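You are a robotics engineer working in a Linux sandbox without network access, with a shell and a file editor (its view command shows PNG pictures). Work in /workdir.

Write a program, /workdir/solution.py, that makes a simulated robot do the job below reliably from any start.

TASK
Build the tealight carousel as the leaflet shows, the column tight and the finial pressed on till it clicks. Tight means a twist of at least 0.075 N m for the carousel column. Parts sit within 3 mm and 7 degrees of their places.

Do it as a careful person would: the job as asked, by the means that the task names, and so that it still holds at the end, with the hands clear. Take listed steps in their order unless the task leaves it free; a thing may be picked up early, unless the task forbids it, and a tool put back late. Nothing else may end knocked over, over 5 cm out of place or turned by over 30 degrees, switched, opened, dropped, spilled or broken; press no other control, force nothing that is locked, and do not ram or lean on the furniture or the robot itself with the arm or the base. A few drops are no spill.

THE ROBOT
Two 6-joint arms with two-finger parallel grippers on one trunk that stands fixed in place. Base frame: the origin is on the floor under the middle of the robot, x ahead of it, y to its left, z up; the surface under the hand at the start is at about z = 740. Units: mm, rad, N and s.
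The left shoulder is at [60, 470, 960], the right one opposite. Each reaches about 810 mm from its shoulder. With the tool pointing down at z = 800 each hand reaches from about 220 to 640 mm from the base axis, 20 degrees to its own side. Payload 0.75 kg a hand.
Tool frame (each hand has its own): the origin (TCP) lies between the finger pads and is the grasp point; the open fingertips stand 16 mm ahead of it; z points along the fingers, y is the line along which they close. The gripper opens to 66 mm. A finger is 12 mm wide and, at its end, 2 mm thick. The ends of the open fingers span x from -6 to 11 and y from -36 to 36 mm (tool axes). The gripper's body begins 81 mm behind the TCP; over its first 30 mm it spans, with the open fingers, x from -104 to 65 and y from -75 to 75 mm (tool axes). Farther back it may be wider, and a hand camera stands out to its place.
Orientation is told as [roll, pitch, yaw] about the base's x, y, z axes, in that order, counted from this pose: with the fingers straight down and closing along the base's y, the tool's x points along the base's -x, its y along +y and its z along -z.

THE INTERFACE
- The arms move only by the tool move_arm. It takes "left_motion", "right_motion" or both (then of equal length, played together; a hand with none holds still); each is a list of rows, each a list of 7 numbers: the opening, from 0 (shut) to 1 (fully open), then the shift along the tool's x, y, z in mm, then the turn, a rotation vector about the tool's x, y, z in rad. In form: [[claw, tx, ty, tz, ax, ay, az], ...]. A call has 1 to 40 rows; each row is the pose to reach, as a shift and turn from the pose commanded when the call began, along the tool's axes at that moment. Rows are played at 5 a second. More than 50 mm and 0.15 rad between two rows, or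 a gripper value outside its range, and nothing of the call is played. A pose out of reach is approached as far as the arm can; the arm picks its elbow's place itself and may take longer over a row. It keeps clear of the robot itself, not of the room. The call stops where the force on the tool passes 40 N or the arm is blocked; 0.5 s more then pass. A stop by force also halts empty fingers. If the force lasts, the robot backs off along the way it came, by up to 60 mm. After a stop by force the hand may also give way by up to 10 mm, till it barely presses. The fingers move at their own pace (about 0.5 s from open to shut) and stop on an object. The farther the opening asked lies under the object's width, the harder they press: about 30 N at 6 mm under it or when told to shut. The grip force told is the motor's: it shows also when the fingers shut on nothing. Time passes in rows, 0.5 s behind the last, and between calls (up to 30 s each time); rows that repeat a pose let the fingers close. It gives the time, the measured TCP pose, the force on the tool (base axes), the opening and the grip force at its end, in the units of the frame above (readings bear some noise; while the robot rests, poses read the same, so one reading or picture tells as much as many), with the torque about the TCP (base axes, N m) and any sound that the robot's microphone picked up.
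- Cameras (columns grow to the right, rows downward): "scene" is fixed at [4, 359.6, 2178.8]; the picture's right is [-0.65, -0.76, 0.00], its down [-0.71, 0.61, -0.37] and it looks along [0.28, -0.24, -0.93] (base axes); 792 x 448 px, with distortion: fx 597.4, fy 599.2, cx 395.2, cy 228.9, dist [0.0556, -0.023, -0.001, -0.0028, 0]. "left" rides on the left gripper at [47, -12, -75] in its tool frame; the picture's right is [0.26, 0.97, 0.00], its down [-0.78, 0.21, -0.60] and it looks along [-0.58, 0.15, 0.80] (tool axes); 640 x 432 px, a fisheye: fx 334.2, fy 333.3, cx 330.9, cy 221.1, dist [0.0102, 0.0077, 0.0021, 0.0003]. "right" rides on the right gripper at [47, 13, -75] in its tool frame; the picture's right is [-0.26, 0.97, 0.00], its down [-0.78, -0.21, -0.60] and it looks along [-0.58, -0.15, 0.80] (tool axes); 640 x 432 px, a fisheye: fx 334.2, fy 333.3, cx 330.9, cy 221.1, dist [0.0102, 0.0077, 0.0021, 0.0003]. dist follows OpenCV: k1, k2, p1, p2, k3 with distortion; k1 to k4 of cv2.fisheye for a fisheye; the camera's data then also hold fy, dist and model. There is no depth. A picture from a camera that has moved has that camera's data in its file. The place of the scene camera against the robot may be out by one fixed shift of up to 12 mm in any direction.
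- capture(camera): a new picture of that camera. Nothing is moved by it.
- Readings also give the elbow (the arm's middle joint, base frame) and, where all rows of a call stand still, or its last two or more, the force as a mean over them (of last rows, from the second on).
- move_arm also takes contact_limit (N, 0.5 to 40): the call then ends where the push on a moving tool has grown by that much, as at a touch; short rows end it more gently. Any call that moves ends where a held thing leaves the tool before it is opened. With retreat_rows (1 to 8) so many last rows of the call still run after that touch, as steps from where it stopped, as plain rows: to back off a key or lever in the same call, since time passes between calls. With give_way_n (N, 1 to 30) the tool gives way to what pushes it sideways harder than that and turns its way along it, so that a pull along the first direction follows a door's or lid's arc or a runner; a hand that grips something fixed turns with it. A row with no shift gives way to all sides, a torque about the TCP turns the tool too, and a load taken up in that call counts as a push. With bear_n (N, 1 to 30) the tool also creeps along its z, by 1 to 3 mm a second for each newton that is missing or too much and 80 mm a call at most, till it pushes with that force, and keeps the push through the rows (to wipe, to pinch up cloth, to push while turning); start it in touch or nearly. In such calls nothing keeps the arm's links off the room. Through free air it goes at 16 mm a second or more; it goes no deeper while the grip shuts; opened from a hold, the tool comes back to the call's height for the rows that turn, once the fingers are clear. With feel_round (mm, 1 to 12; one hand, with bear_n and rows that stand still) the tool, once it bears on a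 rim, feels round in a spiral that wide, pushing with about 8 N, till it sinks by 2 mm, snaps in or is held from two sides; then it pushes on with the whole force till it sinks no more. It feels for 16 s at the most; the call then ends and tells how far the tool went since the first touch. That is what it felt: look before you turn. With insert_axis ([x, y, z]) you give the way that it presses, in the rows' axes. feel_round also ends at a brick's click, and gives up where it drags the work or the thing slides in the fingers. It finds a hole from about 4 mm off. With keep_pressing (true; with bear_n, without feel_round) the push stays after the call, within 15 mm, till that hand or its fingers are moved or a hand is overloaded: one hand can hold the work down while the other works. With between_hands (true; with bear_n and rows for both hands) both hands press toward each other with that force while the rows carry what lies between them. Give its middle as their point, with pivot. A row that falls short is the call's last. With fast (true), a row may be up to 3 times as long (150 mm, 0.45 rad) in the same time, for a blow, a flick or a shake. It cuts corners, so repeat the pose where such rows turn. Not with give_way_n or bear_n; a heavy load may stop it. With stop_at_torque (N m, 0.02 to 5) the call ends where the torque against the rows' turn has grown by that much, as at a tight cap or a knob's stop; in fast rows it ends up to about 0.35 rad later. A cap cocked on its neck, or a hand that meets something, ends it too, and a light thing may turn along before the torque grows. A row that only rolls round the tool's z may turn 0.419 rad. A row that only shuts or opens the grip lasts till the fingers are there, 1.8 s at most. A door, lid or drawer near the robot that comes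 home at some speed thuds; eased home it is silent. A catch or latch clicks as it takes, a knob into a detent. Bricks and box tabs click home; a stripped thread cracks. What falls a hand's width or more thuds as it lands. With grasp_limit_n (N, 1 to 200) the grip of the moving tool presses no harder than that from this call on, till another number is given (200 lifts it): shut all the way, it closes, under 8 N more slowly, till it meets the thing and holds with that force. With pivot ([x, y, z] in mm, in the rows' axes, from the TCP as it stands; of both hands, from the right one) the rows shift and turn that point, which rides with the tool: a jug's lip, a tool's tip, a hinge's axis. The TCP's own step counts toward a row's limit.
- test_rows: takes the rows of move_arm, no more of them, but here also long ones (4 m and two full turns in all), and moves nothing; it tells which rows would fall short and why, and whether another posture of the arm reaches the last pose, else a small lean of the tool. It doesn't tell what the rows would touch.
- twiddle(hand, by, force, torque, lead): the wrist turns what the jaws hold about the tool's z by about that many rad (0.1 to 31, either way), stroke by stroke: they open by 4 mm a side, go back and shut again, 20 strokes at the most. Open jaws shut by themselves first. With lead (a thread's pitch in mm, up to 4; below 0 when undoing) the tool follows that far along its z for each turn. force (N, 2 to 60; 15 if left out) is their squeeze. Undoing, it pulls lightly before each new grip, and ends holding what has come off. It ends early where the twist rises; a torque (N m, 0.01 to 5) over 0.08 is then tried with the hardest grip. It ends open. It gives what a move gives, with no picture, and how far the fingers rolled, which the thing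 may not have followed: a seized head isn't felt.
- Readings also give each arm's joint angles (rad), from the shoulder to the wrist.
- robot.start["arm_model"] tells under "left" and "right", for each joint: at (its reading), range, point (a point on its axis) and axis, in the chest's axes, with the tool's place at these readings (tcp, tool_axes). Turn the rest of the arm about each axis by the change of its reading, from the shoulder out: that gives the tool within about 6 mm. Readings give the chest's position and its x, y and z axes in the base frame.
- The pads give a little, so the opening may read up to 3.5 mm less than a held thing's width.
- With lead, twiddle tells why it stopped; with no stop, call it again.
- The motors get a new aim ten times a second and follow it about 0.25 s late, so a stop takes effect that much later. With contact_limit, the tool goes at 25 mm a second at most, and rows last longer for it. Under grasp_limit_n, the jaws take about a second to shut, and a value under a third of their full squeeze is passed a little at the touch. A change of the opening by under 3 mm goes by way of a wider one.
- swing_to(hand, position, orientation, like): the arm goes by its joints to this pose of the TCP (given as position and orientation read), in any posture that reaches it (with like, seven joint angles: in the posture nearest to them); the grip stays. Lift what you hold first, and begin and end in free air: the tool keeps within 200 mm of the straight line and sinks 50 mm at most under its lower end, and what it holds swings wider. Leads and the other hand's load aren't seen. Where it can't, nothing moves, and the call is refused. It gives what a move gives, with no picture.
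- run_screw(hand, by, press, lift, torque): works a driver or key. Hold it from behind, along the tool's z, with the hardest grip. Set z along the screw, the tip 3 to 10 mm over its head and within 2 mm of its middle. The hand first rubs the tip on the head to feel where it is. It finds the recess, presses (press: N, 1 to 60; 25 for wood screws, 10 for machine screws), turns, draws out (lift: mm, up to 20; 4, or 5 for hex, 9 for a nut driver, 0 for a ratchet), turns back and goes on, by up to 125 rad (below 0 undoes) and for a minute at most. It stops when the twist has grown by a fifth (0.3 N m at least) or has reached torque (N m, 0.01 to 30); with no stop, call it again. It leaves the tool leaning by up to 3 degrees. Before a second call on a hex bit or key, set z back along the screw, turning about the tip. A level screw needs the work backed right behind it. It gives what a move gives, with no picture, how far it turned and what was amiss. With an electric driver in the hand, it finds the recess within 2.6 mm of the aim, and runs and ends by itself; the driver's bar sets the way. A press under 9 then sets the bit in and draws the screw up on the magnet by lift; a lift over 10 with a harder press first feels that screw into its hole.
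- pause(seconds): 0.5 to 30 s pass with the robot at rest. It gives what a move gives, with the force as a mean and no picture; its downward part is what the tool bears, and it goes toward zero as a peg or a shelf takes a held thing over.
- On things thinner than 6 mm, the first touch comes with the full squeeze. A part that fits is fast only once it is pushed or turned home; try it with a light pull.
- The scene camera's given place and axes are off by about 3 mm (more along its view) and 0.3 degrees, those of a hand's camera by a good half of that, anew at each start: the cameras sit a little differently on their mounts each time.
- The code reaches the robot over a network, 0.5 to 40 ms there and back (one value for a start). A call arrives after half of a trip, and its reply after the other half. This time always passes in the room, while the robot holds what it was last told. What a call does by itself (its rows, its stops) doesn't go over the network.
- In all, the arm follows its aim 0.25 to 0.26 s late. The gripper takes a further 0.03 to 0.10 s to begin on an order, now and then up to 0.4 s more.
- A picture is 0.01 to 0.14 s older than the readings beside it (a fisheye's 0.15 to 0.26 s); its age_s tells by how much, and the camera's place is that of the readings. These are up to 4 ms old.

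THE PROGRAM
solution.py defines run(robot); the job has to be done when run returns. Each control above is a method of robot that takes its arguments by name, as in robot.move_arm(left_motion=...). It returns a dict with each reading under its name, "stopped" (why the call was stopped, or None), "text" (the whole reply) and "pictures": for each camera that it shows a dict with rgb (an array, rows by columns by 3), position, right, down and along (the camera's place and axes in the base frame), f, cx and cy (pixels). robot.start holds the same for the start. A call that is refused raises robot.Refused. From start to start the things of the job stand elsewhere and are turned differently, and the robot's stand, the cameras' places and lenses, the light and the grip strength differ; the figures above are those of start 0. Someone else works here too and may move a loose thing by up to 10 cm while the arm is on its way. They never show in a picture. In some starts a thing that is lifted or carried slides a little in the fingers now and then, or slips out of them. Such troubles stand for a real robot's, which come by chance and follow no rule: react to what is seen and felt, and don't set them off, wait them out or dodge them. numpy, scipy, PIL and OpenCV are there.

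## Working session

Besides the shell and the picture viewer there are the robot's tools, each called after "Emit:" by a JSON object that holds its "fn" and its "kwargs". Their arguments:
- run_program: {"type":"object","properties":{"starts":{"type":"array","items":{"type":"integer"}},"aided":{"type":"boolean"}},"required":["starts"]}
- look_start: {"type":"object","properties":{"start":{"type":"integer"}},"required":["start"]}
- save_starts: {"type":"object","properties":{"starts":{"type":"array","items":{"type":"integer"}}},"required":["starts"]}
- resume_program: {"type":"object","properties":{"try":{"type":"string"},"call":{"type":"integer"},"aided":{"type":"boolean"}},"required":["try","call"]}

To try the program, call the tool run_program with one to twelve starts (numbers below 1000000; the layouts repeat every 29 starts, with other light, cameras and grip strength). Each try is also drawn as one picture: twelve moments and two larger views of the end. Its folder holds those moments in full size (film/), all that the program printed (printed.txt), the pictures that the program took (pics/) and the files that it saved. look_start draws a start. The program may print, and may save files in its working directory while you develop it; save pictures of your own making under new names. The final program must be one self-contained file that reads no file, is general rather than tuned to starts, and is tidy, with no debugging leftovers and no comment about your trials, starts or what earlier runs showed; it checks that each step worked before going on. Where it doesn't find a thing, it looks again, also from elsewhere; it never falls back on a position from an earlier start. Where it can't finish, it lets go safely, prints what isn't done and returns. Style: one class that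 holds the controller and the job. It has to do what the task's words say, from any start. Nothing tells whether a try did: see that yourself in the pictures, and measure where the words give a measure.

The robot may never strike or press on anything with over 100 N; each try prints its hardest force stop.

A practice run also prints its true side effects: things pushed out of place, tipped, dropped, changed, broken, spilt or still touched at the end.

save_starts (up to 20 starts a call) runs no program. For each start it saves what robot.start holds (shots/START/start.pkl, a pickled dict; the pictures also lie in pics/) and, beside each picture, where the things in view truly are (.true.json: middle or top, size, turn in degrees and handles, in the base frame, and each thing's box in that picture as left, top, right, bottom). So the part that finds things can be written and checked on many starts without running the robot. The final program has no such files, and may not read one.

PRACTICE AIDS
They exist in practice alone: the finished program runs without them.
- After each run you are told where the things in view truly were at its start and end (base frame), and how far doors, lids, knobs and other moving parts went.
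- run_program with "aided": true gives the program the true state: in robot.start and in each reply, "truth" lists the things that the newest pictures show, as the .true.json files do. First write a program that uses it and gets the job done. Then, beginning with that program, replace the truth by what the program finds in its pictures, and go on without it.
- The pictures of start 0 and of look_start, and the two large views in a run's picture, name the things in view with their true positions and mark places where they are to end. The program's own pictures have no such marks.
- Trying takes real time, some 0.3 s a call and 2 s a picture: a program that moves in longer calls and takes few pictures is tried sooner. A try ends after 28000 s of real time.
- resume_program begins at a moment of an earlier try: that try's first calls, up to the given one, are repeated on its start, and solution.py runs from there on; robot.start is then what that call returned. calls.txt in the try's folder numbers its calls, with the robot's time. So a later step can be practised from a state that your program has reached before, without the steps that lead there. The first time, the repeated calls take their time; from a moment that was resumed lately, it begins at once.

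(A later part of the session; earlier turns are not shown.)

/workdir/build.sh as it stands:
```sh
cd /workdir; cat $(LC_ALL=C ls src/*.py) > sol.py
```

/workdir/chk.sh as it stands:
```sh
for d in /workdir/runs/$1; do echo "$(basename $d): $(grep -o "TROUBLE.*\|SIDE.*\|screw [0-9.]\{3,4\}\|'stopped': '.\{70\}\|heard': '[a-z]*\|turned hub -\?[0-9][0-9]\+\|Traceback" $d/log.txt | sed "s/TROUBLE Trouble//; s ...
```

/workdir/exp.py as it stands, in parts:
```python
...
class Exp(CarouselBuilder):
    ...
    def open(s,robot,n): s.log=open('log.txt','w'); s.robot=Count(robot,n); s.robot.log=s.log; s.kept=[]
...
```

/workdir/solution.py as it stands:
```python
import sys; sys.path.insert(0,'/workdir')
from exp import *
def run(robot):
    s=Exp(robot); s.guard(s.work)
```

```bash
cd /workdir; cp -r src src_043; cp sol.py good_043.py; sh chk.sh '043*' | cut -c1-500; grep -h INSPECT runs/043*/log.txt | cut -c1-330 | head -12
```

```text
043_start1036: ('the base is no longer there');screw 0.29; row 5 (right hand): the held thing left the tool; the comma;('the hub has slipped');snap;
043_start1037: screw 0.29;('the fingers do not get round the vane');snap;
043_start1038: screw 0.26;('the fingers do not get round the tulip');snap;
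043_start1039: ('the tealight is no longer there');screw 0.26;('the fingers do not get round the tulip');snap;
043_start1040: screw 0.30;('the vane is no longer there');snap;
043_start1041: ('the tealight is no longer there');screw 0.32;('the fingers do not get round the finial');snap;
043_start1042: screw 0.42;snap;
043_start1043: screw 0.44;snap;
043_start1044: screw 0.35;('the fingers do not get round the vane');snap;
043_start1045: screw 0.33;('the vane has moved');snap;
043_start1046: screw 0.31;snap;
043_start1047: screw 0.26;('the vane is no longer there');('the vane has shifted in the fingers');snap;
840/1353s INSPECT te:t70,n50,z-1.0,r2 te:t65,n113,z0.6,r4 te:t81,n150,z-0.3,r3 de:t75,n255,z-0.1,r0 tu:t81,n88,z0.1,r0 tu:t42,n8,z0.4,r0 tu:t80,n84,z-0.0,r0 co:t0,n0,z0.0,r0 fi:t79,n145,z1.0,r1 va:t79,n543,z0.8,r3 va:t81,n517,z0.7,r3 va:t85,n587,z0.6,r3 te:t73,n138,z0.6,r1 hu:t87,n239,z0.2,r1 va:t83,n474,z0.5,r3 va:t82,n471,z0.7
761/1116s INSPECT te:t73,n184,z0.9,r4 te:t74,n63,z-0.6,r3 te:t80,n57,z-3.9,r3 de:t71,n275,z-0.5,r1 hu:t87,n303,z-0.4,r1 tu:t79,n90,z-0.3,r1 tu:t31,n28,z0.1,r1 tu:t75,n98,z0.5,r0 co:t0,n0,z0.0,r0 fi:t80,n160,z1.1,r0 va:t85,n503,z-0.2,r2 va:t79,n564,z0.3,r3 va:t83,n534,z1.1,r4 va:t85,n466,z0.7,r3 va:t85,n577,z0.3,r3 te:t75,n110,z0
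870/1414s INSPECT te:t74,n112,z-1.9,r5 te:t70,n168,z0.4,r2 te:t73,n150,z-0.3,r4 de:t69,n289,z-0.4,r0 hu:t88,n271,z0.0,r1 tu:t75,n66,z-0.1,r1 tu:t78,n102,z-0.4,r1 tu:t66,n45,z-0.9,r1 co:t0,n0,z0.0,r0 fi:t76,n152,z0.9,r1 va:t78,n575,z0.9,r3 te:t74,n116,z-1.2,r5 va:t85,n463,z0.4,r3 va:t82,n487,z0.5,r3 va:t81,n469,z0.2,r3 va:t84,n57
855/1357s INSPECT te:t42,n35,z-0.5,r1 te:t60,n131,z1.5,r2 te:t69,n177,z-2.5,r3 de:t75,n278,z0.1,r1 hu:t89,n263,z0.2,r0 tu:t22,n8,z-1.3,r2 tu:t46,n37,z0.3,r3 tu:t83,n133,z0.2,r1 co:t0,n0,z0.0,r0 fi:t74,n145,z0.7,r0 va:t88,n576,z0.2,r2 va:t88,n528,z1.0,r3 te:t81,n97,z-0.1,r2 va:t84,n511,z0.5,r3 va:t84,n508,z1.1,r3 va:t84,n482,z0.1
816/1296s INSPECT te:t75,n168,z-1.2,r4 te:t75,n156,z-0.4,r1 te:t85,n68,z-0.8,r1 de:t74,n296,z-0.3,r1 hu:t87,n314,z-0.1,r0 tu:t42,n23,z-0.2,r1 tu:t78,n121,z0.7,r0 co:t0,n0,z0.0,r0 fi:t79,n150,z1.3,r2 va:t82,n368,z-0.1,r2 va:t81,n577,z0.7,r3 te:t82,n72,z-2.2,r2 tu:t27,n9,z-2.2,r3 va:t78,n495,z0.8,r3 va:t88,n538,z0.5,r3 va:t80,n581
839/1325s INSPECT te:t77,n152,z-1.4,r3 te:t82,n115,z-1.7,r4 te:t73,n213,z-0.2,r2 de:t71,n271,z-0.2,r2 hu:t86,n306,z-0.7,r0 tu:t76,n99,z-0.8,r2 tu:t0,n0,z0.0,r0 tu:t79,n82,z0.1,r1 co:t0,n0,z0.0,r0 fi:t74,n130,z0.4,r1 va:t69,n382,z-0.3,r2 va:t72,n583,z0.8,r3 va:t73,n567,z-0.2,r3 te:t74,n56,z-1.9,r0 va:t69,n521,z0.3,r3 va:t72,n536,
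831/1312s INSPECT te:t79,n117,z-2.7,r4 te:t80,n109,z-1.3,r5 de:t80,n247,z-0.3,r1 hu:t89,n277,z-0.1,r1 tu:t69,n59,z0.1,r1 tu:t69,n67,z0.0,r1 co:t0,n0,z0.0,r0 fi:t80,n163,z0.9,r1 va:t84,n445,z0.3,r3 va:t85,n530,z0.4,r3 va:t78,n506,z0.3,r3 te:t74,n196,z0.9,r4 te:t67,n200,z0.6,r3 tu:t71,n51,z0.4,r1 va:t82,n561,z0.6,r3 va:t88,n439,z0
711/1106s INSPECT te:t66,n192,z1.4,r4 te:t79,n84,z-1.2,r2 te:t63,n129,z2.0,r5 te:t83,n111,z-2.0,r4 de:t77,n249,z0.9,r1 hu:t84,n288,z0.8,r0 tu:t75,n114,z1.2,r1 tu:t70,n41,z0.4,r1 tu:t76,n74,z-0.1,r1 co:t0,n0,z0.0,r0 fi:t79,n152,z1.2,r0 va:t79,n491,z1.0,r2 va:t84,n545,z1.1,r3 va:t67,n525,z1.2,r3 va:t84,n598,z1.6,r3 va:t82,n541,z1.
785/1248s INSPECT te:t75,n119,z-2.2,r2 te:t81,n138,z-2.2,r4 te:t68,n182,z0.4,r1 de:t83,n271,z-0.1,r1 hu:t87,n304,z0.2,r0 tu:t69,n52,z0.4,r1 tu:t66,n42,z0.3,r1 tu:t65,n31,z0.2,r0 co:t0,n0,z0.0,r0 fi:t81,n164,z1.0,r0 va:t83,n456,z0.6,r3 va:t83,n573,z0.9,r3 va:t78,n499,z0.6,r3 te:t78,n157,z0.5,r0 va:t86,n540,z0.7,r3 va:t80,n554,z0.
821/1296s INSPECT te:t78,n125,z-2.0,r3 te:t75,n131,z-2.1,r4 te:t73,n191,z0.7,r0 hu:t85,n292,z0.2,r1 tu:t78,n71,z-0.3,r0 tu:t73,n58,z-0.0,r1 co:t0,n0,z0.0,r0 fi:t78,n153,z0.9,r1 va:t73,n608,z1.1,r4 va:t83,n447,z0.4,r3 va:t83,n438,z0.5,r3 te:t78,n136,z-1.0,r3 de:t67,n268,z-0.3,r0 tu:t69,n84,z-0.5,r1 va:t74,n524,z0.2,r3 va:t86,n573
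798/1217s INSPECT te:t56,n71,z-0.5,r4 te:t70,n190,z-2.1,r2 te:t74,n170,z-0.9,r5 de:t77,n268,z0.1,r0 hu:t86,n276,z0.1,r1 tu:t84,n135,z0.2,r0 tu:t0,n0,z0.0,r0 tu:t63,n39,z-0.2,r2 co:t0,n0,z0.0,r0 fi:t75,n153,z1.0,r2 va:t89,n510,z0.5,r2 va:t84,n510,z0.6,r3 va:t86,n527,z1.0,r3 va:t82,n433,z0.4,r3 te:t76,n188,z1.0,r2 va:t83,n490,z0.5
833/1366s INSPECT te:t72,n226,z1.3,r4 te:t68,n61,z-1.6,r3 de:t79,n286,z0.4,r2 hu:t80,n288,z-0.2,r1 tu:t81,n122,z1.3,r1 tu:t49,n50,z0.0,r1 tu:t78,n71,z0.3,r1 co:t0,n0,z0.0,r0 va:t84,n546,z0.5,r3 va:t77,n456,z0.5,r3 va:t73,n535,z0.3,r2 te:t72,n147,z0.1,r1 te:t81,n91,z0.4,r1 fi:t78,n146,z0.9,r1 va:t73,n508,z0.4,r3 va:t79,n546,z0.1,
```

```bash
cd /workdir && for r in 1037 1038 1039 1041 1044; do f=runs/043_start$r; grep "do not get round" -B4 $f/log.txt | cut -c1-150; n=$(grep "do not get round" $f/log.txt | cut -d/ -f1); awk -v n=$n '$1>=n-12 && $1<n {printf "   %s %s q %s %s %s  lag %.0f %.0f %.0f %.0f %.0f  xyz %s %s %s F %s %s %s\n", $1,$4,$5,$6,$7,$11*1000,$12*1000,$13*1000,$14*1000,$15*1000,$17,$18,$19,$20,$21,$22}' $f/play.txt; done; grep -n "^STICTION\|^SAG\|^NIMBLE\|^BLOCKED" src/*.py
```

```text
641/942s PICK vane right lean 12 w7 cost 7.6 open 21 [ 626. -383.  752.] roll -39 
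643/948s   see vane  [-0.   0.1 -0.3  2.1  0.5  0.4] t0.87 a0.90 s0.88 n165 [o153]
647/953s    settle 3 -0.0 0.4 turn [ 0.5 -0.8 -0.1] trim [-0.3 -1.4]
654/961s    settle 7 2.1 3.9 turn [ 0.6 -0.5 -0.2] trim [-1.6 -2. ]
655/963s TROUBLE Trouble('the fingers do not get round the vane')
   644 4 q -0.1759 1.0061 1.0750  lag -4 -24 -7 6 5  xyz 615.3 -414.0 784.8 F 4.7 -0.9 -1.3
   645 2 q -0.1707 1.0109 1.0703  lag 2 -11 -13 3 2  xyz 616.1 -412.1 782.5 F -7.8 1.9 3.0
   646 2 q -0.1709 1.0169 1.0622  lag 0 -17 -2 7 -3  xyz 615.3 -413.0 780.3 F -8.3 1.6 1.6
   647 2 q -0.1708 1.0174 1.0614  lag -0 -18 -9 8 0  xyz 614.9 -412.7 780.4 F -4.5 1.7 1.9
   648 6 q -0.1492 1.0437 1.0370  lag 4 -16 -4 7 4  xyz 621.7 -401.7 772.5 F 2.1 -0.8 1.2
   649 3 q -0.1487 1.0419 1.0458  lag -3 -22 3 13 -2  xyz 620.3 -400.1 772.4 F 0.1 0.1 0.7
   650 3 q -0.1489 1.0438 1.0532  lag -2 -24 -5 9 -2  xyz 618.2 -399.5 769.7 F -4.7 -0.2 0.4
   651 2 q -0.1465 1.0555 1.0371  lag 5 -18 -3 2 -3  xyz 620.7 -398.8 767.3 F -7.9 1.5 2.5
   652 2 q -0.1447 1.0547 1.0382  lag 4 -16 -5 2 4  xyz 619.3 -397.7 767.1 F -3.2 -0.1 1.5
   653 2 q -0.1444 1.0553 1.0329  lag -0 -16 -4 6 -0  xyz 619.6 -398.3 767.4 F -9.1 1.0 2.7
   654 2 q -0.1435 1.0579 1.0196  lag 3 -17 -3 5 -2  xyz 621.7 -398.4 769.2 F -5.3 1.1 2.3
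419/636s PICK tulip right lean 12 w15 cost 6.3 open 29 [ 619. -258.  748.] roll 0 
421/642s   see tulip  [-0.2 -0.1  0.  -0.   0.  -0. ] t0.80 a0.85 s0.80 n100 [o80]
424/646s    settle 2 0.1 0.4 turn [-0.5 -0.4  0.2] trim [-0.7  0.1]
431/654s    settle 7 4.9 3.5 turn [-0.4 -0.7 -0.1] trim [-0.7 -6.6]
432/655s TROUBLE Trouble('the fingers do not get round the tulip')
   420 18 q 0.3608 0.8912 0.9589  lag 3 -31 1 -0 -2  xyz 614.5 -262.5 824.0 F 3.6 1.7 -1.5
   422 4 q 0.3610 0.9324 0.9363  lag 4 -29 4 -0 -16  xyz 616.2 -261.7 807.0 F -6.4 -2.6 -0.9
   423 3 q 0.3618 0.9423 0.9368  lag -1 -13 -11 -1 1  xyz 616.0 -259.0 801.4 F -5.3 -1.1 0.9
   424 2 q 0.3616 0.9437 0.9344  lag 0 -14 -8 -2 -1  xyz 616.4 -259.3 801.3 F -4.4 -1.8 1.8
   425 6 q 0.3617 0.9771 0.9222  lag -0 -17 2 -0 -4  xyz 621.3 -257.4 786.5 F -4.0 -1.1 1.6
   426 3 q 0.3615 0.9894 0.9091  lag 0 -21 3 2 -13  xyz 620.8 -257.9 782.8 F -8.8 -3.5 1.2
   427 2 q 0.3615 0.9885 0.9099  lag 0 -18 -11 2 -3  xyz 620.7 -257.9 783.1 F -9.9 -3.9 0.3
   428 2 q 0.3615 0.9933 0.9019  lag 0 -19 -2 -1 -8  xyz 621.0 -257.0 782.6 F -10.4 -3.6 1.1
   429 2 q 0.3618 0.9985 0.8865  lag -0 -22 5 -1 -15  xyz 621.7 -256.7 783.9 F -10.9 -3.3 2.1
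   430 2 q 0.3614 1.0026 0.8736  lag 0 -22 2 -2 -12  xyz 622.6 -256.6 785.2 F -8.9 -3.4 1.9
   431 2 q 0.3616 1.0026 0.8696  lag -0 -16 -6 -1 -6  xyz 622.4 -256.7 786.1 F -10.0 -3.3 1.5
408/614s PICK tulip right lean 24 w15 cost 12.1 open 24 [ 706. -313.  740.] roll 0 
410/620s   see tulip  [-0.1  0.   0.   0.   0.   0.3] t0.76 a0.76 s0.82 n107 [o69]
414/625s    settle 3 -1.2 0.9 turn [-0.4  0.6  0.5] trim [0.7 0.2]
421/633s    settle 7 -1.7 3.1 turn [-0.3  0.3  0.6] trim [2.8 1.4]
422/635s TROUBLE Trouble('the fingers do not get round the tulip')
   411 4 q 0.2393 0.9651 0.9566  lag -1 -28 -6 1 -6  xyz 694.6 -315.6 795.7 F 0.5 0.1 -0.4
   412 2 q 0.2393 0.9758 0.9537  lag 0 -16 -8 4 -9  xyz 695.3 -316.4 790.5 F -9.4 -2.2 1.7
   413 2 q 0.2398 0.9756 0.9556  lag -0 -16 -13 4 1  xyz 697.1 -315.5 791.1 F 0.5 0.9 -0.2
   414 2 q 0.2396 0.9761 0.9555  lag 0 -16 -11 -3 1  xyz 697.3 -314.8 791.0 F 4.4 0.5 0.3
   415 6 q 0.2394 1.0011 0.9567  lag 0 -10 -12 2 -7  xyz 702.3 -314.1 779.0 F -4.9 -1.0 2.5
   416 4 q 0.2395 1.0340 0.8854  lag -0 -22 -15 -0 -2  xyz 702.5 -313.4 776.9 F -0.7 -0.6 -0.5
   417 2 q 0.2400 1.0406 0.8851  lag -0 -11 -10 1 -5  xyz 704.2 -313.0 773.9 F -7.5 -1.3 1.7
   418 2 q 0.2396 1.0421 0.8841  lag 0 -11 -10 5 -3  xyz 705.1 -313.9 773.6 F -0.9 -0.3 2.1
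   419 2 q 0.2395 1.0415 0.8879  lag 0 -10 -14 5 0  xyz 704.1 -313.8 772.6 F -2.0 0.1 1.8
   420 2 q 0.2398 1.0424 0.8889  lag -0 -11 -12 4 4  xyz 705.1 -313.1 772.4 F 3.6 1.0 0.2
   421 2 q 0.2400 1.0410 0.8983  lag -0 -10 -20 3 0  xyz 702.5 -313.5 769.8 F -6.1 -1.5 0.9
789/1238s PICK finial left lean 36 w17 cost 8.6 open 31 [668. 144. 748.] roll -0 
792/1248s   see finial  [-0.4  0.  -0.  -0.  -0.   0.5] t0.83 a0.98 s0.79 n66 [o182]
794/1251s    settle 1 0.2 0.2 turn [0.1 0.  0.7] trim [ 0.5 -0.4]
801/1258s    settle 7 -1.1 4.1 turn [0.6 0.  0.7] trim [0.3 0.1]
802/1261s TROUBLE Trouble('the fingers do not get round the finial')
   790 20 q 0.0675 -0.4055 2.1754  lag 1 -6 -11 2 4  xyz 290.6 -450.8 1000.3 F -1.1 0.5 -0.4
   791 18 q -0.4648 0.8628 1.1628  lag 1 -28 -8 -5 -5  xyz 642.8 161.7 814.4 F -0.1 0.5 -0.2
   793 4 q -0.4657 0.9256 1.0901  lag -2 -25 -11 -6 -3  xyz 652.6 157.5 800.3 F -3.2 2.3 1.1
   794 3 q -0.4659 0.9428 1.0683  lag -4 -14 -13 2 -5  xyz 654.1 153.9 797.1 F -9.6 4.0 2.7
   795 6 q -0.4659 1.0068 0.9906  lag -6 -14 -14 7 -5  xyz 662.0 149.6 782.6 F -3.9 1.6 1.3
   796 2 q -0.4660 1.0155 0.9832  lag -0 -9 -25 -7 5  xyz 663.9 148.9 780.6 F -7.1 3.8 2.5
   797 2 q -0.4656 1.0237 0.9721  lag -1 -13 -19 7 -1  xyz 665.0 146.5 779.9 F -4.5 2.3 1.2
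   798 2 q -0.4653 1.0235 0.9780  lag -0 -12 -17 6 7  xyz 664.5 147.1 778.4 F 3.0 -1.9 0.2
   799 2 q -0.4651 1.0237 0.9804  lag -0 -13 -13 9 -2  xyz 663.7 146.8 777.5 F -4.9 1.0 2.9
   800 2 q -0.4658 1.0268 0.9765  lag 1 -16 -7 -9 -4  xyz 665.2 147.3 777.2 F -0.4 1.8 0.5
   801 2 q -0.4657 1.0187 0.9912  lag 0 -42 -4 -7 -12  xyz 662.1 148.6 776.5 F 2.9 -1.0 -3.2
681/1048s PICK vane right lean 144 w7 cost 31.6 open 21 [ 635. -311.  748.] roll -111 relay
685/1074s   see vane  [ 0.1 -0.2  0.8 -0.7 -1.2 -0.8] t0.82 a0.88 s0.79 n187 [o164]
688/1078s    settle 2 -0.8 0.6 turn [0.4 0.1 0.1] trim [-1.   0.1]
695/1085s    settle 7 0.5 3.7 turn [-0.4 -1.7  0.6] trim [6.9 6.5]
696/1087s TROUBLE Trouble('the fingers do not get round the vane')
   684 16 q 0.4036 0.6930 1.5660  lag -2 -22 -10 -2 -1  xyz 597.7 -300.9 799.0 F -2.1 -0.9 -0.7
   686 4 q 0.3999 0.7513 1.5249  lag -1 -24 -9 -10 -0  xyz 607.7 -303.4 783.0 F -3.9 -1.4 -0.1
   687 2 q 0.3989 0.7665 1.5101  lag -5 -15 -11 -5 -1  xyz 611.4 -303.2 780.0 F -5.0 -1.8 2.2
   688 2 q 0.3988 0.7688 1.5078  lag 0 -17 -7 -6 1  xyz 611.7 -304.3 779.7 F -4.6 -1.8 1.4
   689 6 q 0.3873 0.8139 1.4609  lag -4 -14 -13 5 2  xyz 623.0 -306.1 769.9 F -6.6 -1.9 3.1
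   690 3 q 0.3834 0.8252 1.4453  lag -4 -11 -11 5 5  xyz 625.2 -307.1 767.2 F -6.3 -1.6 3.3
   691 2 q 0.3805 0.8279 1.4367  lag -2 -9 -8 0 6  xyz 625.8 -307.6 766.9 F -4.9 -2.0 2.5
   692 2 q 0.3788 0.8296 1.4311  lag -1 -8 -5 10 8  xyz 626.1 -307.6 766.6 F -3.2 -1.8 4.6
   693 2 q 0.3769 0.8305 1.4253  lag 2 -7 -0 8 9  xyz 626.4 -307.6 766.6 F -1.5 -1.3 4.6
   694 2 q 0.3752 0.8316 1.4192  lag 2 -8 -4 8 9  xyz 626.4 -307.7 766.5 F -0.2 -1.0 3.1
   695 2 q 0.3733 0.8335 1.4108  lag 2 -10 -1 5 8  xyz 626.7 -307.8 766.5 F -1.0 -0.8 5.2
src/a_head.py:34:SAG = np.array([[0, -1.2, -4.2, 0, 0.5, 0], [0, -2.67, -1.8, -14.8, -9.5, 0]]) / 1000
src/a_head.py:35:STICTION = np.array([[4.0, 0.5, 7.5, 1.8, 2.0, 5.5], [0, 1.75, 0, 0, 0, 0]]) / 1000
src/a_head.py:42:BLOCKED = 7.0
src/a_head.py:43:NIMBLE = [1, 3, 4, 5]
```

```bash
cd /workdir && sh build.sh && cp sol.py solution.py && python3 -c "import ast,sys;ast.parse(open('solution.py').read())" && python3 -m pyflakes solution.py 2>&1 | head; grep -n "open(\|pickle\|/workdir\|import " solution.py; awk 'length>116' solution.py | wc -l
```

```text
python3.13: No module named pyflakes
7:import time
8:from itertools import product
9:from types import SimpleNamespace as Record
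11:import cv2
12:import numpy as np
13:from numpy.linalg import inv as inverse
14:from scipy.spatial import ConvexHull, cKDTree
15:from scipy.spatial.transform import Rotation
0
```

Emit:
{"fn": "run_program", "kwargs": {"starts": [2001,2002,2003,2004,2005,2006,2007,2008,2009,2010,2011,2012]}}

```text
start 2001: the program ran to its end; ended at 1244 s after 786 calls; force stops 0; side effects: none; picture: runs/044_start2001/film.png
truly, at the start (base frame, mm): beeswax tealight middle [293.0, 33.0, 756.0], turned 152.0 degrees; beeswax tealight middle [282.0, 170.0, 756.0], turned 135.0 degrees; beeswax tealight middle [322.0, -122.0, 756.0], turned -161.0 degrees; beeswax tealight middle [315.0, -302.0, 756.0], turned -165.0 degrees; carousel base middle [509.0, -19.0, 764.0], turned 175.0 degrees; green deck middle [293.0, 264.0, 761.0], turned -4.0 degrees; wooden tulip middle [527.0, -213.0, 767.0], turned -109.0 degrees; wooden tulip middle [299.0, -246.0, 767.0], turned 76.0 degrees; wooden tulip middle [312.0, -192.0, 767.0], turned -148.0 degrees; vane hub middle [564.0, -160.0, 758.0], turned -90.0 degrees; card vane middle [370.0, 420.0, 747.0], turned 138.0 degrees; card vane middle [405.0, 255.0, 769.0], turned 0.0 degrees; card vane middle [542.0, 413.0, 754.0], turned -13.0 degrees; card vane middle [456.0, -175.0, 762.0], turned -95.0 degrees; card vane middle [645.0, -360.0, 758.0], turned -86.0 degrees; card vane middle [517.0, -369.0, 752.0], turned -67.0 degrees
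truly, at the end (base frame, mm): beeswax tealight middle [330.0, 59.0, 778.0], turned 146.0 degrees; beeswax tealight middle [417.0, 38.0, 778.0], turned -95.0 degrees; beeswax tealight middle [309.0, -28.0, 778.0], turned -162.0 degrees; beeswax tealight middle [397.0, -49.0, 778.0], turned 105.0 degrees; carousel base middle [363.0, 5.0, 764.0], turned 167.0 degrees; green deck middle [363.0, 4.0, 827.0], turned 164.0 degrees; wooden tulip middle [337.0, 12.0, 837.0], turned -138.0 degrees; wooden tulip middle [382.0, 23.0, 837.0], turned -166.0 degrees; wooden tulip middle [370.0, -22.0, 837.0], turned 161.0 degrees; vane hub middle [363.0, 5.0, 870.0], turned -103.0 degrees; card vane middle [319.0, 46.0, 881.0], turned 137.0 degrees; card vane middle [377.0, 63.0, 881.0], turned 77.0 degrees; card vane middle [406.0, -36.0, 881.0], turned -43.0 degrees; card vane middle [306.0, -12.0, 881.0], turned -163.0 degrees; card vane middle [420.0, 22.0, 881.0], turned 17.0 degrees; card vane middle [350.0, -54.0, 881.0], turned -103.0 degrees
Trying again: the base is no longer there.
The carousel is built.

start 2002: the program ran to its end; ended at 1339 s after 848 calls; force stops 0; side effects: none; picture: runs/044_start2002/film.png
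truly, at the start (base frame, mm): beeswax tealight middle [390.0, -113.0, 756.0], turned 65.0 degrees; beeswax tealight middle [303.0, 347.0, 756.0], turned -65.0 degrees; beeswax tealight middle [534.0, -168.0, 756.0], turned -168.0 degrees; beeswax tealight middle [290.0, -100.0, 756.0], turned -22.0 degrees; carousel base middle [522.0, -5.0, 764.0], turned -178.0 degrees; green deck middle [312.0, 69.0, 761.0], turned 172.0 degrees; wooden tulip middle [340.0, -98.0, 767.0], turned -37.0 degrees; wooden tulip middle [347.0, -196.0, 767.0], turned 49.0 degrees; wooden tulip middle [620.0, -224.0, 767.0], turned -30.0 degrees; vane hub middle [300.0, -296.0, 758.0], turned 126.0 degrees; card vane middle [401.0, 360.0, 763.0], turned -143.0 degrees; card vane middle [419.0, 148.0, 762.0], turned -117.0 degrees; card vane middle [574.0, 241.0, 762.0], turned 15.0 degrees; card vane middle [417.0, -402.0, 751.0], turned -151.0 degrees; card vane middle [439.0, -211.0, 762.0], turned -2.0 degrees; card vane middle [582.0, -430.0, 747.0], turned -12.0 degrees
truly, at the end (base frame, mm): beeswax tealight middle [317.0, -52.0, 778.0], turned 126.0 degrees; beeswax tealight middle [318.0, 38.0, 778.0], turned -39.0 degrees; beeswax tealight middle [408.0, 38.0, 778.0], turned -159.0 degrees; beeswax tealight middle [408.0, -51.0, 778.0], turned 54.0 degrees; carousel base middle [362.0, -7.0, 764.0], turned 180.0 degrees; green deck middle [362.0, -7.0, 827.0], turned 174.0 degrees; wooden tulip middle [373.0, -32.0, 837.0], turned -55.0 degrees; wooden tulip middle [378.0, 15.0, 837.0], turned -78.0 degrees; wooden tulip middle [335.0, -4.0, 837.0], turned -60.0 degrees; vane hub middle [362.0, -6.0, 870.0], turned 74.0 degrees; card vane middle [321.0, 37.0, 881.0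], turned 134.0 degrees; card vane middle [379.0, 51.0, 881.0], turned 74.0 degrees; card vane middle [404.0, -50.0, 881.0], turned -46.0 degrees; card vane middle [304.0, -21.0, 881.0], turned -166.0 degrees; card vane middle [346.0, -64.0, 881.0], turned -106.0 degrees; card vane middle [420.0, 8.0, 881.0], turned 14.0 degrees
Trying again: the base is no longer there.
The carousel is built.

start 2003: the program ran to its end; ended at 1415 s after 898 calls; force stops 0; side effects: none; picture: runs/044_start2003/film.png
truly, at the start (base frame, mm): beeswax tealight middle [393.0, 52.0, 756.0], turned -164.0 degrees; beeswax tealight middle [325.0, 254.0, 755.0], turned 124.0 degrees; beeswax tealight middle [344.0, 177.0, 756.0], turned -85.0 degrees; beeswax tealight middle [560.0, -256.0, 756.0], turned 123.0 degrees; carousel base middle [535.0, -2.0, 764.0], turned -90.0 degrees; green deck middle [632.0, 403.0, 759.0], turned 40.0 degrees; wooden tulip middle [474.0, -366.0, 767.0], turned -51.0 degrees; wooden tulip middle [567.0, -306.0, 767.0], turned 28.0 degrees; wooden tulip middle [375.0, -379.0, 767.0], turned -139.0 degrees; vane hub middle [554.0, -147.0, 758.0], turned -177.0 degrees; card vane middle [455.0, 313.0, 769.0], turned 0.0 degrees; card vane middle [466.0, 183.0, 762.0], turned 71.0 degrees; card vane middle [512.0, 377.0, 755.0], turned 168.0 degrees; card vane middle [369.0, -189.0, 760.0], turned -53.0 degrees; card vane middle [578.0, -412.0, 751.0], turned 48.0 degrees; card vane middle [376.0, -53.0, 762.0], turned 104.0 degrees
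truly, at the end (base frame, mm): beeswax tealight middle [463.0, 29.0, 778.0], turned 161.0 degrees; beeswax tealight middle [434.0, -56.0, 778.0], turned -142.0 degrees; beeswax tealight middle [378.0, 57.0, 778.0], turned -60.0 degrees; beeswax tealight middle [350.0, -28.0, 778.0], turned 137.0 degrees; carousel base middle [406.0, 1.0, 764.0], turned -108.0 degrees; green deck middle [406.0, 0.0, 827.0], turned -87.0 degrees; wooden tulip middle [407.0, -27.0, 837.0], turned 78.0 degrees; wooden tulip middle [382.0, 13.0, 837.0], turned -74.0 degrees; vane hub middle [406.0, 1.0, 870.0], turned -169.0 degrees; card vane middle [426.0, 57.0, 881.0], turned 71.0 degrees; card vane middle [367.0, 46.0, 881.0], turned 131.0 degrees; card vane middle [445.0, -45.0, 881.0], turned -49.0 degrees; card vane middle [386.0, -56.0, 881.0], turned -109.0 degrees; card vane middle [347.0, -11.0, 881.0], turned -169.0 degrees; card vane middle [465.0, 12.0, 881.0], turned 11.0 degrees; carousel column middle [406.0, 1.0, 830.0], turned -153.0 degrees
Trying again: the tulip is no longer there.
Trying again: the vane cannot be fitted as it is held.
Trying again: the vane cannot be fitted as it is held.
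The carousel is built.

start 2004: the program ran to its end; ended at 1370 s after 859 calls; force stops 0; side effects: none; picture: runs/044_start2004/film.png
truly, at the start (base frame, mm): beeswax tealight middle [354.0, -161.0, 756.0], turned -85.0 degrees; beeswax tealight middle [301.0, -86.0, 756.0], turned 84.0 degrees; beeswax tealight middle [299.0, -296.0, 756.0], turned -149.0 degrees; beeswax tealight middle [292.0, -158.0, 756.0], turned -123.0 degrees; carousel base middle [489.0, -117.0, 764.0], turned 8.0 degrees; green deck middle [646.0, 179.0, 759.0], turned 53.0 degrees; wooden tulip middle [513.0, -245.0, 767.0], turned -87.0 degrees; wooden tulip middle [541.0, -311.0, 767.0], turned 55.0 degrees; wooden tulip middle [367.0, -478.0, 767.0], turned 168.0 degrees; vane hub middle [616.0, -405.0, 758.0], turned 169.0 degrees; card vane middle [306.0, 126.0, 752.0], turned -23.0 degrees; card vane middle [412.0, 113.0, 765.0], turned 107.0 degrees; card vane middle [354.0, 305.0, 751.0], turned 34.0 degrees; card vane middle [426.0, -339.0, 760.0], turned 95.0 degrees; card vane middle [511.0, -517.0, 747.0], turned 172.0 degrees; card vane middle [338.0, -406.0, 755.0], turned -105.0 degrees
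truly, at the end (base frame, mm): beeswax tealight middle [401.0, -71.0, 778.0], turned -178.0 degrees; beeswax tealight middle [312.0, -76.0, 778.0], turned 119.0 degrees; beeswax tealight middle [396.0, 19.0, 778.0], turned 67.0 degrees; beeswax tealight middle [306.0, 14.0, 778.0], turned -13.0 degrees; carousel base middle [353.0, -29.0, 764.0], turned 3.0 degrees; green deck middle [353.0, -30.0, 827.0], turned -32.0 degrees; wooden tulip middle [329.0, -43.0, 837.0], turned -77.0 degrees; wooden tulip middle [376.0, -44.0, 837.0], turned -179.0 degrees; wooden tulip middle [354.0, -3.0, 837.0], turned 77.0 degrees; vane hub middle [353.0, -29.0, 870.0], turned -180.0 degrees; card vane middle [384.0, -81.0, 881.0], turned -60.0 degrees; card vane middle [323.0, 23.0, 881.0], turned 120.0 degrees; card vane middle [383.0, 23.0, 881.0], turned 60.0 degrees; card vane middle [293.0, -29.0, 881.0], turned -180.0 degrees; card vane middle [324.0, -81.0, 881.0], turned -120.0 degrees; card vane middle [413.0, -29.0, 881.0], turned 0.0 degrees
Trying again: the tealight is no longer there.
Trying again: the vane is no longer there.
Trying again: the vane cannot be fitted as it is held.
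The carousel is built.

start 2005: the program ran to its end; ended at 1551 s after 908 calls; force stops 0; side effects: none; picture: runs/044_start2005/film.png
truly, at the start (base frame, mm): beeswax tealight middle [343.0, 144.0, 756.0], turned 105.0 degrees; beeswax tealight middle [405.0, -14.0, 756.0], turned 103.0 degrees; beeswax tealight middle [358.0, -288.0, 756.0], turned 81.0 degrees; beeswax tealight middle [341.0, 219.0, 756.0], turned -142.0 degrees; carousel base middle [573.0, -14.0, 764.0], turned 173.0 degrees; green deck middle [707.0, 309.0, 758.0], turned -12.0 degrees; wooden tulip middle [406.0, -393.0, 759.0], turned 168.0 degrees; wooden tulip middle [713.0, -371.0, 759.0], turned -118.0 degrees; wooden tulip middle [362.0, -366.0, 767.0], turned 102.0 degrees; vane hub middle [661.0, -256.0, 758.0], turned -3.0 degrees; card vane middle [463.0, 422.0, 750.0], turned 6.0 degrees; card vane middle [477.0, 278.0, 760.0], turned 102.0 degrees; card vane middle [575.0, 434.0, 750.0], turned 22.0 degrees; card vane middle [618.0, -445.0, 747.0], turned -122.0 degrees; card vane middle [488.0, -203.0, 761.0], turned 152.0 degrees; card vane middle [529.0, -345.0, 755.0], turned -110.0 degrees
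truly, at the end (base frame, mm): beeswax tealight middle [373.0, 28.0, 778.0], turned -1.0 degrees; beeswax tealight middle [351.0, -59.0, 778.0], turned 91.0 degrees; beeswax tealight middle [439.0, -81.0, 778.0], turned -9.0 degrees; beeswax tealight middle [461.0, 5.0, 778.0], turned -93.0 degrees; carousel base middle [406.0, -26.0, 764.0], turned 165.0 degrees; green deck middle [406.0, -27.0, 827.0], turned -35.0 degrees; wooden tulip middle [382.0, -38.0, 837.0], turned -51.0 degrees; wooden tulip middle [409.0, 0.0, 837.0], turned -42.0 degrees; wooden tulip middle [429.0, -42.0, 837.0], turned 114.0 degrees; vane hub middle [406.0, -27.0, 870.0], turned 4.0 degrees; card vane middle [433.0, 27.0, 881.0], turned 64.0 degrees; card vane middle [373.0, 23.0, 881.0], turned 124.0 degrees; card vane middle [466.0, -23.0, 881.0], turned 4.0 degrees; card vane middle [440.0, -76.0, 881.0], turned -56.0 degrees; card vane middle [380.0, -80.0, 881.0], turned -116.0 degrees; card vane middle [347.0, -31.0, 881.0], turned -176.0 degrees
Trying again: no vane can be grasped.
Trying again: no vane can be grasped.
Trying again: no vane can be grasped.
Trying again: no vane can be grasped.
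The carousel is built.

start 2006: the program ran to its end; ended at 1346 s after 847 calls; force stops 0; side effects: none; picture: runs/044_start2006/film.png
truly, at the start (base frame, mm): beeswax tealight middle [317.0, 48.0, 753.0], turned -4.0 degrees; beeswax tealight middle [323.0, 203.0, 755.0], turned -71.0 degrees; beeswax tealight middle [374.0, -85.0, 756.0], turned -70.0 degrees; beeswax tealight middle [569.0, -291.0, 756.0], turned 59.0 degrees; carousel base middle [515.0, -25.0, 764.0], turned -84.0 degrees; green deck middle [569.0, 392.0, 753.0], turned 142.0 degrees; wooden tulip middle [601.0, -444.0, 759.0], turned -85.0 degrees; wooden tulip middle [549.0, -204.0, 767.0], turned -118.0 degrees; wooden tulip middle [676.0, -377.0, 767.0], turned -35.0 degrees; vane hub middle [531.0, -496.0, 750.0], turned -9.0 degrees; card vane middle [508.0, 233.0, 762.0], turned 1.0 degrees; card vane middle [393.0, 347.0, 758.0], turned 11.0 degrees; card vane middle [455.0, 145.0, 769.0], turned 0.0 degrees; card vane middle [460.0, -204.0, 762.0], turned 24.0 degrees; card vane middle [455.0, -305.0, 769.0], turned 0.0 degrees; card vane middle [427.0, -416.0, 755.0], turned 57.0 degrees
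truly, at the end (base frame, mm): beeswax tealight middle [360.0, 48.0, 778.0], turned -123.0 degrees; beeswax tealight middle [451.0, 47.0, 778.0], turned 158.0 degrees; beeswax tealight middle [360.0, -41.0, 778.0], turned -117.0 degrees; beeswax tealight middle [451.0, -42.0, 778.0], turned 78.0 degrees; carousel base middle [405.0, 3.0, 764.0], turned -90.0 degrees; green deck middle [405.0, 3.0, 827.0], turned 119.0 degrees; wooden tulip middle [391.0, -20.0, 837.0], turned -19.0 degrees; wooden tulip middle [392.0, 26.0, 837.0], turned -31.0 degrees; vane hub middle [405.0, 3.0, 870.0], turned -28.0 degrees; card vane middle [404.0, 63.0, 881.0], turned 92.0 degrees; card vane middle [458.0, -25.0, 881.0], turned -28.0 degrees; card vane middle [352.0, 32.0, 881.0], turned 152.0 degrees; card vane middle [456.0, 35.0, 881.0], turned 32.0 degrees; card vane middle [407.0, -57.0, 881.0], turned -88.0 degrees; card vane middle [354.0, -28.0, 881.0], turned -148.0 degrees; carousel column middle [405.0, 3.0, 830.0], turned -166.0 degrees
The carousel is built.

start 2007: the program ran to its end; ended at 1141 s after 767 calls; force stops 0; side effects: none; picture: runs/044_start2007/film.png
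truly, at the start (base frame, mm): beeswax tealight middle [273.0, 58.0, 755.0], turned 66.0 degrees; beeswax tealight middle [283.0, 178.0, 756.0], turned 50.0 degrees; beeswax tealight middle [303.0, -216.0, 756.0], turned -178.0 degrees; beeswax tealight middle [322.0, -369.0, 756.0], turned -86.0 degrees; carousel base middle [484.0, -50.0, 764.0], turned -90.0 degrees; green deck middle [507.0, 259.0, 761.0], turned 14.0 degrees; wooden tulip middle [418.0, -279.0, 767.0], turned -83.0 degrees; wooden tulip middle [654.0, -416.0, 759.0], turned -119.0 degrees; wooden tulip middle [483.0, -185.0, 767.0], turned 28.0 degrees; vane hub middle [564.0, -210.0, 758.0], turned -90.0 degrees; card vane middle [615.0, 377.0, 747.0], turned 32.0 degrees; card vane middle [317.0, 321.0, 752.0], turned 102.0 degrees; card vane middle [405.0, 145.0, 769.0], turned 0.0 degrees; card vane middle [355.0, -438.0, 752.0], turned 2.0 degrees; card vane middle [508.0, -346.0, 762.0], turned -108.0 degrees; card vane middle [511.0, -489.0, 747.0], turned -49.0 degrees
truly, at the end (base frame, mm): beeswax tealight middle [421.0, 32.0, 778.0], turned 140.0 degrees; beeswax tealight middle [330.0, 37.0, 778.0], turned 21.0 degrees; beeswax tealight middle [325.0, -53.0, 778.0], turned -160.0 degrees; beeswax tealight middle [416.0, -57.0, 778.0], turned 46.0 degrees; carousel base middle [373.0, -11.0, 764.0], turned -93.0 degrees; green deck middle [373.0, -11.0, 827.0], turned 8.0 degrees; wooden tulip middle [363.0, -36.0, 837.0], turned -113.0 degrees; wooden tulip middle [400.0, -7.0, 837.0], turned -111.0 degrees; wooden tulip middle [357.0, 11.0, 837.0], turned -45.0 degrees; vane hub middle [373.0, -10.0, 870.0], turned -86.0 degrees; card vane middle [370.0, 49.0, 881.0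], turned 94.0 degrees; card vane middle [427.0, -37.0, 881.0], turned -26.0 degrees; card vane middle [320.0, 16.0, 881.0], turned 154.0 degrees; card vane middle [423.0, 23.0, 881.0], turned 34.0 degrees; card vane middle [377.0, -70.0, 881.0], turned -86.0 degrees; card vane middle [324.0, -44.0, 881.0], turned -146.0 degrees
Trying again: the vane has shifted in the fingers.
The carousel is built.

start 2008: the program ran to its end; ended at 1198 s after 791 calls; force stops 0; side effects: none; picture: runs/044_start2008/film.png
truly, at the start (base frame, mm): beeswax tealight middle [293.0, 153.0, 756.0], turned -7.0 degrees; beeswax tealight middle [330.0, 254.0, 756.0], turned 162.0 degrees; beeswax tealight middle [316.0, 67.0, 756.0], turned -49.0 degrees; beeswax tealight middle [312.0, -45.0, 756.0], turned 37.0 degrees; carousel base middle [484.0, 0.0, 764.0], turned -90.0 degrees; green deck middle [639.0, 349.0, 759.0], turned -8.0 degrees; wooden tulip middle [615.0, 24.0, 767.0], turned -1.0 degrees; wooden tulip middle [499.0, -299.0, 767.0], turned -21.0 degrees; wooden tulip middle [282.0, -281.0, 767.0], turned 30.0 degrees; vane hub middle [512.0, -175.0, 758.0], turned 77.0 degrees; card vane middle [405.0, 315.0, 769.0], turned 0.0 degrees; card vane middle [516.0, 412.0, 754.0], turned -6.0 degrees; card vane middle [403.0, 192.0, 770.0], turned -102.0 degrees; card vane middle [639.0, -355.0, 751.0], turned -47.0 degrees; card vane middle [481.0, -429.0, 747.0], turned -160.0 degrees; card vane middle [357.0, -317.0, 769.0], turned -145.0 degrees
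truly, at the end (base frame, mm): beeswax tealight middle [330.0, 47.0, 778.0], turned -45.0 degrees; beeswax tealight middle [405.0, -57.0, 778.0], turned 61.0 degrees; beeswax tealight middle [419.0, 34.0, 778.0], turned -170.0 degrees; beeswax tealight middle [316.0, -42.0, 778.0], turned 18.0 degrees; carousel base middle [368.0, -5.0, 764.0], turned -99.0 degrees; green deck middle [367.0, -5.0, 827.0], turned -122.0 degrees; wooden tulip middle [353.0, -28.0, 837.0], turned -51.0 degrees; wooden tulip middle [354.0, 19.0, 837.0], turned -151.0 degrees; vane hub middle [368.0, -5.0, 870.0], turned 84.0 degrees; card vane middle [374.0, 55.0, 881.0], turned 84.0 degrees; card vane middle [423.0, 20.0, 881.0], turned 24.0 degrees; card vane middle [319.0, 31.0, 881.0], turned 144.0 degrees; card vane middle [416.0, -40.0, 881.0], turned -36.0 degrees; card vane middle [313.0, -29.0, 881.0], turned -156.0 degrees; card vane middle [362.0, -64.0, 881.0], turned -96.0 degrees; carousel column middle [368.0, -5.0, 830.0], turned -151.0 degrees
The carousel is built.

start 2009: the program ran to its end; ended at 1161 s after 758 calls; force stops 0; side effects: none; picture: runs/044_start2009/film.png
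truly, at the start (base frame, mm): beeswax tealight middle [512.0, 134.0, 756.0], turned 103.0 degrees; beeswax tealight middle [482.0, 198.0, 756.0], turned -173.0 degrees; beeswax tealight middle [478.0, -131.0, 756.0], turned -11.0 degrees; beeswax tealight middle [303.0, -243.0, 756.0], turned 38.0 degrees; carousel base middle [484.0, 0.0, 764.0], turned -90.0 degrees; green deck middle [523.0, 274.0, 761.0], turned 87.0 degrees; wooden tulip middle [320.0, -84.0, 767.0], turned 157.0 degrees; wooden tulip middle [615.0, -354.0, 767.0], turned 27.0 degrees; wooden tulip middle [508.0, -430.0, 759.0], turned 128.0 degrees; vane hub middle [516.0, -325.0, 758.0], turned -26.0 degrees; card vane middle [489.0, 420.0, 751.0], turned 123.0 degrees; card vane middle [387.0, 408.0, 751.0], turned 43.0 degrees; card vane middle [293.0, 222.0, 762.0], turned 85.0 degrees; card vane middle [297.0, -153.0, 752.0], turned -47.0 degrees; card vane middle [324.0, 113.0, 762.0], turned 88.0 degrees; card vane middle [380.0, -398.0, 753.0], turned -19.0 degrees
truly, at the end (base frame, mm): beeswax tealight middle [316.0, 58.0, 778.0], turned 166.0 degrees; beeswax tealight middle [406.0, 61.0, 778.0], turned 134.0 degrees; beeswax tealight middle [407.0, -29.0, 778.0], turned -8.0 degrees; beeswax tealight middle [319.0, -31.0, 778.0], turned 18.0 degrees; carousel base middle [362.0, 15.0, 764.0], turned -88.0 degrees; green deck middle [362.0, 15.0, 827.0], turned 67.0 degrees; wooden tulip middle [335.0, 11.0, 837.0], turned 88.0 degrees; wooden tulip middle [372.0, 39.0, 837.0], turned 83.0 degrees; wooden tulip middle [378.0, -7.0, 837.0], turned -62.0 degrees; vane hub middle [362.0, 15.0, 870.0], turned 36.0 degrees; card vane middle [416.0, -9.0, 881.0], turned -24.0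 degrees; card vane middle [355.0, 75.0, 881.0], turned 96.0 degrees; card vane middle [307.0, 40.0, 881.0], turned 156.0 degrees; card vane middle [313.0, -20.0, 881.0], turned -144.0 degrees; card vane middle [410.0, 50.0, 881.0], turned 36.0 degrees; card vane middle [368.0, -44.0, 881.0], turned -84.0 degrees
The carousel is built.

start 2010: the program ran to its end; ended at 1223 s after 783 calls; force stops 0; side effects: none; picture: runs/044_start2010/film.png
truly, at the start (base frame, mm): beeswax tealight middle [450.0, -136.0, 756.0], turned -152.0 degrees; beeswax tealight middle [495.0, 142.0, 756.0], turned -144.0 degrees; beeswax tealight middle [318.0, -314.0, 756.0], turned 145.0 degrees; beeswax tealight middle [304.0, -227.0, 756.0], turned -52.0 degrees; carousel base middle [484.0, 0.0, 764.0], turned -90.0 degrees; green deck middle [554.0, 245.0, 761.0], turned -90.0 degrees; wooden tulip middle [292.0, -151.0, 767.0], turned 145.0 degrees; wooden tulip middle [506.0, -279.0, 767.0], turned 118.0 degrees; wooden tulip middle [359.0, -143.0, 767.0], turned 73.0 degrees; vane hub middle [527.0, -219.0, 758.0], turned -172.0 degrees; card vane middle [378.0, 397.0, 751.0], turned 59.0 degrees; card vane middle [579.0, 338.0, 762.0], turned -135.0 degrees; card vane middle [444.0, 210.0, 762.0], turned 164.0 degrees; card vane middle [438.0, -228.0, 762.0], turned 94.0 degrees; card vane middle [302.0, -59.0, 762.0], turned 79.0 degrees; card vane middle [492.0, -415.0, 751.0], turned -73.0 degrees
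truly, at the end (base frame, mm): beeswax tealight middle [409.0, 46.0, 778.0], turned 174.0 degrees; beeswax tealight middle [319.0, 55.0, 778.0], turned -101.0 degrees; beeswax tealight middle [399.0, -43.0, 778.0], turned -101.0 degrees; beeswax tealight middle [309.0, -33.0, 778.0], turned -26.0 degrees; carousel base middle [358.0, 6.0, 764.0], turned -97.0 degrees; green deck middle [359.0, 6.0, 827.0], turned -137.0 degrees; wooden tulip middle [352.0, 32.0, 837.0], turned 117.0 degrees; wooden tulip middle [384.0, -2.0, 837.0], turned 118.0 degrees; vane hub middle [358.0, 6.0, 870.0], turned -112.0 degrees; card vane middle [381.0, 62.0, 881.0], turned 68.0 degrees; card vane middle [417.0, 15.0, 881.0], turned 8.0 degrees; card vane middle [321.0, 54.0, 881.0], turned 128.0 degrees; card vane middle [395.0, -40.0, 881.0], turned -52.0 degrees; card vane middle [299.0, -2.0, 881.0], turned -172.0 degrees; card vane middle [336.0, -49.0, 881.0], turned -112.0 degrees; carousel column middle [358.0, 6.0, 830.0], turned -144.0 degrees
The carousel is built.

start 2011: the program ran to its end; ended at 1197 s after 783 calls; force stops 0; side effects: none; picture: runs/044_start2011/film.png
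truly, at the start (base frame, mm): beeswax tealight middle [301.0, 229.0, 756.0], turned 164.0 degrees; beeswax tealight middle [426.0, 83.0, 756.0], turned -145.0 degrees; beeswax tealight middle [274.0, -229.0, 755.0], turned -81.0 degrees; beeswax tealight middle [306.0, -391.0, 756.0], turned -65.0 degrees; carousel base middle [484.0, -50.0, 764.0], turned -90.0 degrees; green deck middle [554.0, 195.0, 761.0], turned -90.0 degrees; wooden tulip middle [474.0, -480.0, 759.0], turned -144.0 degrees; wooden tulip middle [393.0, -413.0, 767.0], turned -44.0 degrees; wooden tulip middle [533.0, -327.0, 767.0], turned 145.0 degrees; vane hub middle [480.0, -415.0, 758.0], turned -143.0 degrees; card vane middle [456.0, 238.0, 762.0], turned -41.0 degrees; card vane middle [354.0, 363.0, 751.0], turned 126.0 degrees; card vane middle [405.0, 145.0, 769.0], turned 0.0 degrees; card vane middle [325.0, 38.0, 762.0], turned -56.0 degrees; card vane middle [454.0, -226.0, 762.0], turned 33.0 degrees; card vane middle [614.0, -451.0, 749.0], turned 177.0 degrees
truly, at the end (base frame, mm): beeswax tealight middle [420.0, 53.0, 778.0], turned -88.0 degrees; beeswax tealight middle [330.0, 55.0, 778.0], turned 176.0 degrees; beeswax tealight middle [419.0, -35.0, 778.0], turned -157.0 degrees; beeswax tealight middle [329.0, -35.0, 778.0], turned -14.0 degrees; carousel base middle [375.0, 10.0, 764.0], turned -91.0 degrees; green deck middle [374.0, 9.0, 827.0], turned 179.0 degrees; wooden tulip middle [347.0, 10.0, 837.0], turned 156.0 degrees; wooden tulip middle [388.0, 32.0, 837.0], turned -103.0 degrees; wooden tulip middle [387.0, -14.0, 837.0], turned -97.0 degrees; vane hub middle [375.0, 10.0, 870.0], turned -142.0 degrees; card vane middle [423.0, 46.0, 881.0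], turned 38.0 degrees; card vane middle [367.0, 69.0, 881.0], turned 98.0 degrees; card vane middle [320.0, 33.0, 881.0], turned 158.0 degrees; card vane middle [383.0, -50.0, 881.0], turned -82.0 degrees; card vane middle [430.0, -13.0, 881.0], turned -22.0 degrees; card vane middle [328.0, -27.0, 881.0], turned -142.0 degrees
The carousel is built.

start 2012: the program ran to its end; ended at 1284 s after 842 calls; force stops 0; side effects: none; picture: runs/044_start2012/film.png
truly, at the start (base frame, mm): beeswax tealight middle [577.0, 203.0, 756.0], turned 136.0 degrees; beeswax tealight middle [330.0, 39.0, 756.0], turned 26.0 degrees; beeswax tealight middle [403.0, 57.0, 756.0], turned 25.0 degrees; beeswax tealight middle [426.0, -62.0, 756.0], turned -114.0 degrees; carousel base middle [570.0, -71.0, 764.0], turned -176.0 degrees; green deck middle [685.0, 236.0, 760.0], turned -174.0 degrees; wooden tulip middle [587.0, -410.0, 767.0], turned -114.0 degrees; wooden tulip middle [515.0, -468.0, 759.0], turned -108.0 degrees; wooden tulip middle [689.0, -338.0, 759.0], turned -55.0 degrees; vane hub middle [518.0, 91.0, 758.0], turned 74.0 degrees; card vane middle [436.0, 280.0, 761.0], turned 165.0 degrees; card vane middle [478.0, 186.0, 755.0], turned -11.0 degrees; card vane middle [550.0, 346.0, 751.0], turned -167.0 degrees; card vane middle [571.0, -301.0, 755.0], turned -125.0 degrees; card vane middle [340.0, -178.0, 753.0], turned 143.0 degrees; card vane middle [656.0, -442.0, 752.0], turned -101.0 degrees
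truly, at the end (base frame, mm): beeswax tealight middle [450.0, 32.0, 778.0], turned 99.0 degrees; beeswax tealight middle [360.0, 30.0, 778.0], turned 21.0 degrees; beeswax tealight middle [362.0, -60.0, 778.0], turned 48.0 degrees; beeswax tealight middle [452.0, -59.0, 778.0], turned -149.0 degrees; carousel base middle [406.0, -14.0, 764.0], turned -179.0 degrees; green deck middle [406.0, -14.0, 827.0], turned 166.0 degrees; wooden tulip middle [380.0, -8.0, 837.0], turned -127.0 degrees; wooden tulip middle [425.0, 5.0, 837.0], turned -18.0 degrees; vane hub middle [406.0, -13.0, 870.0], turned 128.0 degrees; card vane middle [428.0, 42.0, 881.0], turned 68.0 degrees; card vane middle [443.0, -60.0, 881.0], turned -52.0 degrees; card vane middle [369.0, 33.0, 881.0], turned 128.0 degrees; card vane middle [384.0, -69.0, 881.0], turned -112.0 degrees; card vane middle [465.0, -5.0, 881.0], turned 8.0 degrees; card vane middle [347.0, -22.0, 881.0], turned -172.0 degrees; carousel column middle [406.0, -14.0, 830.0], turned -98.0 degrees
Trying again: the tealight is no longer there.
The carousel is built.
```

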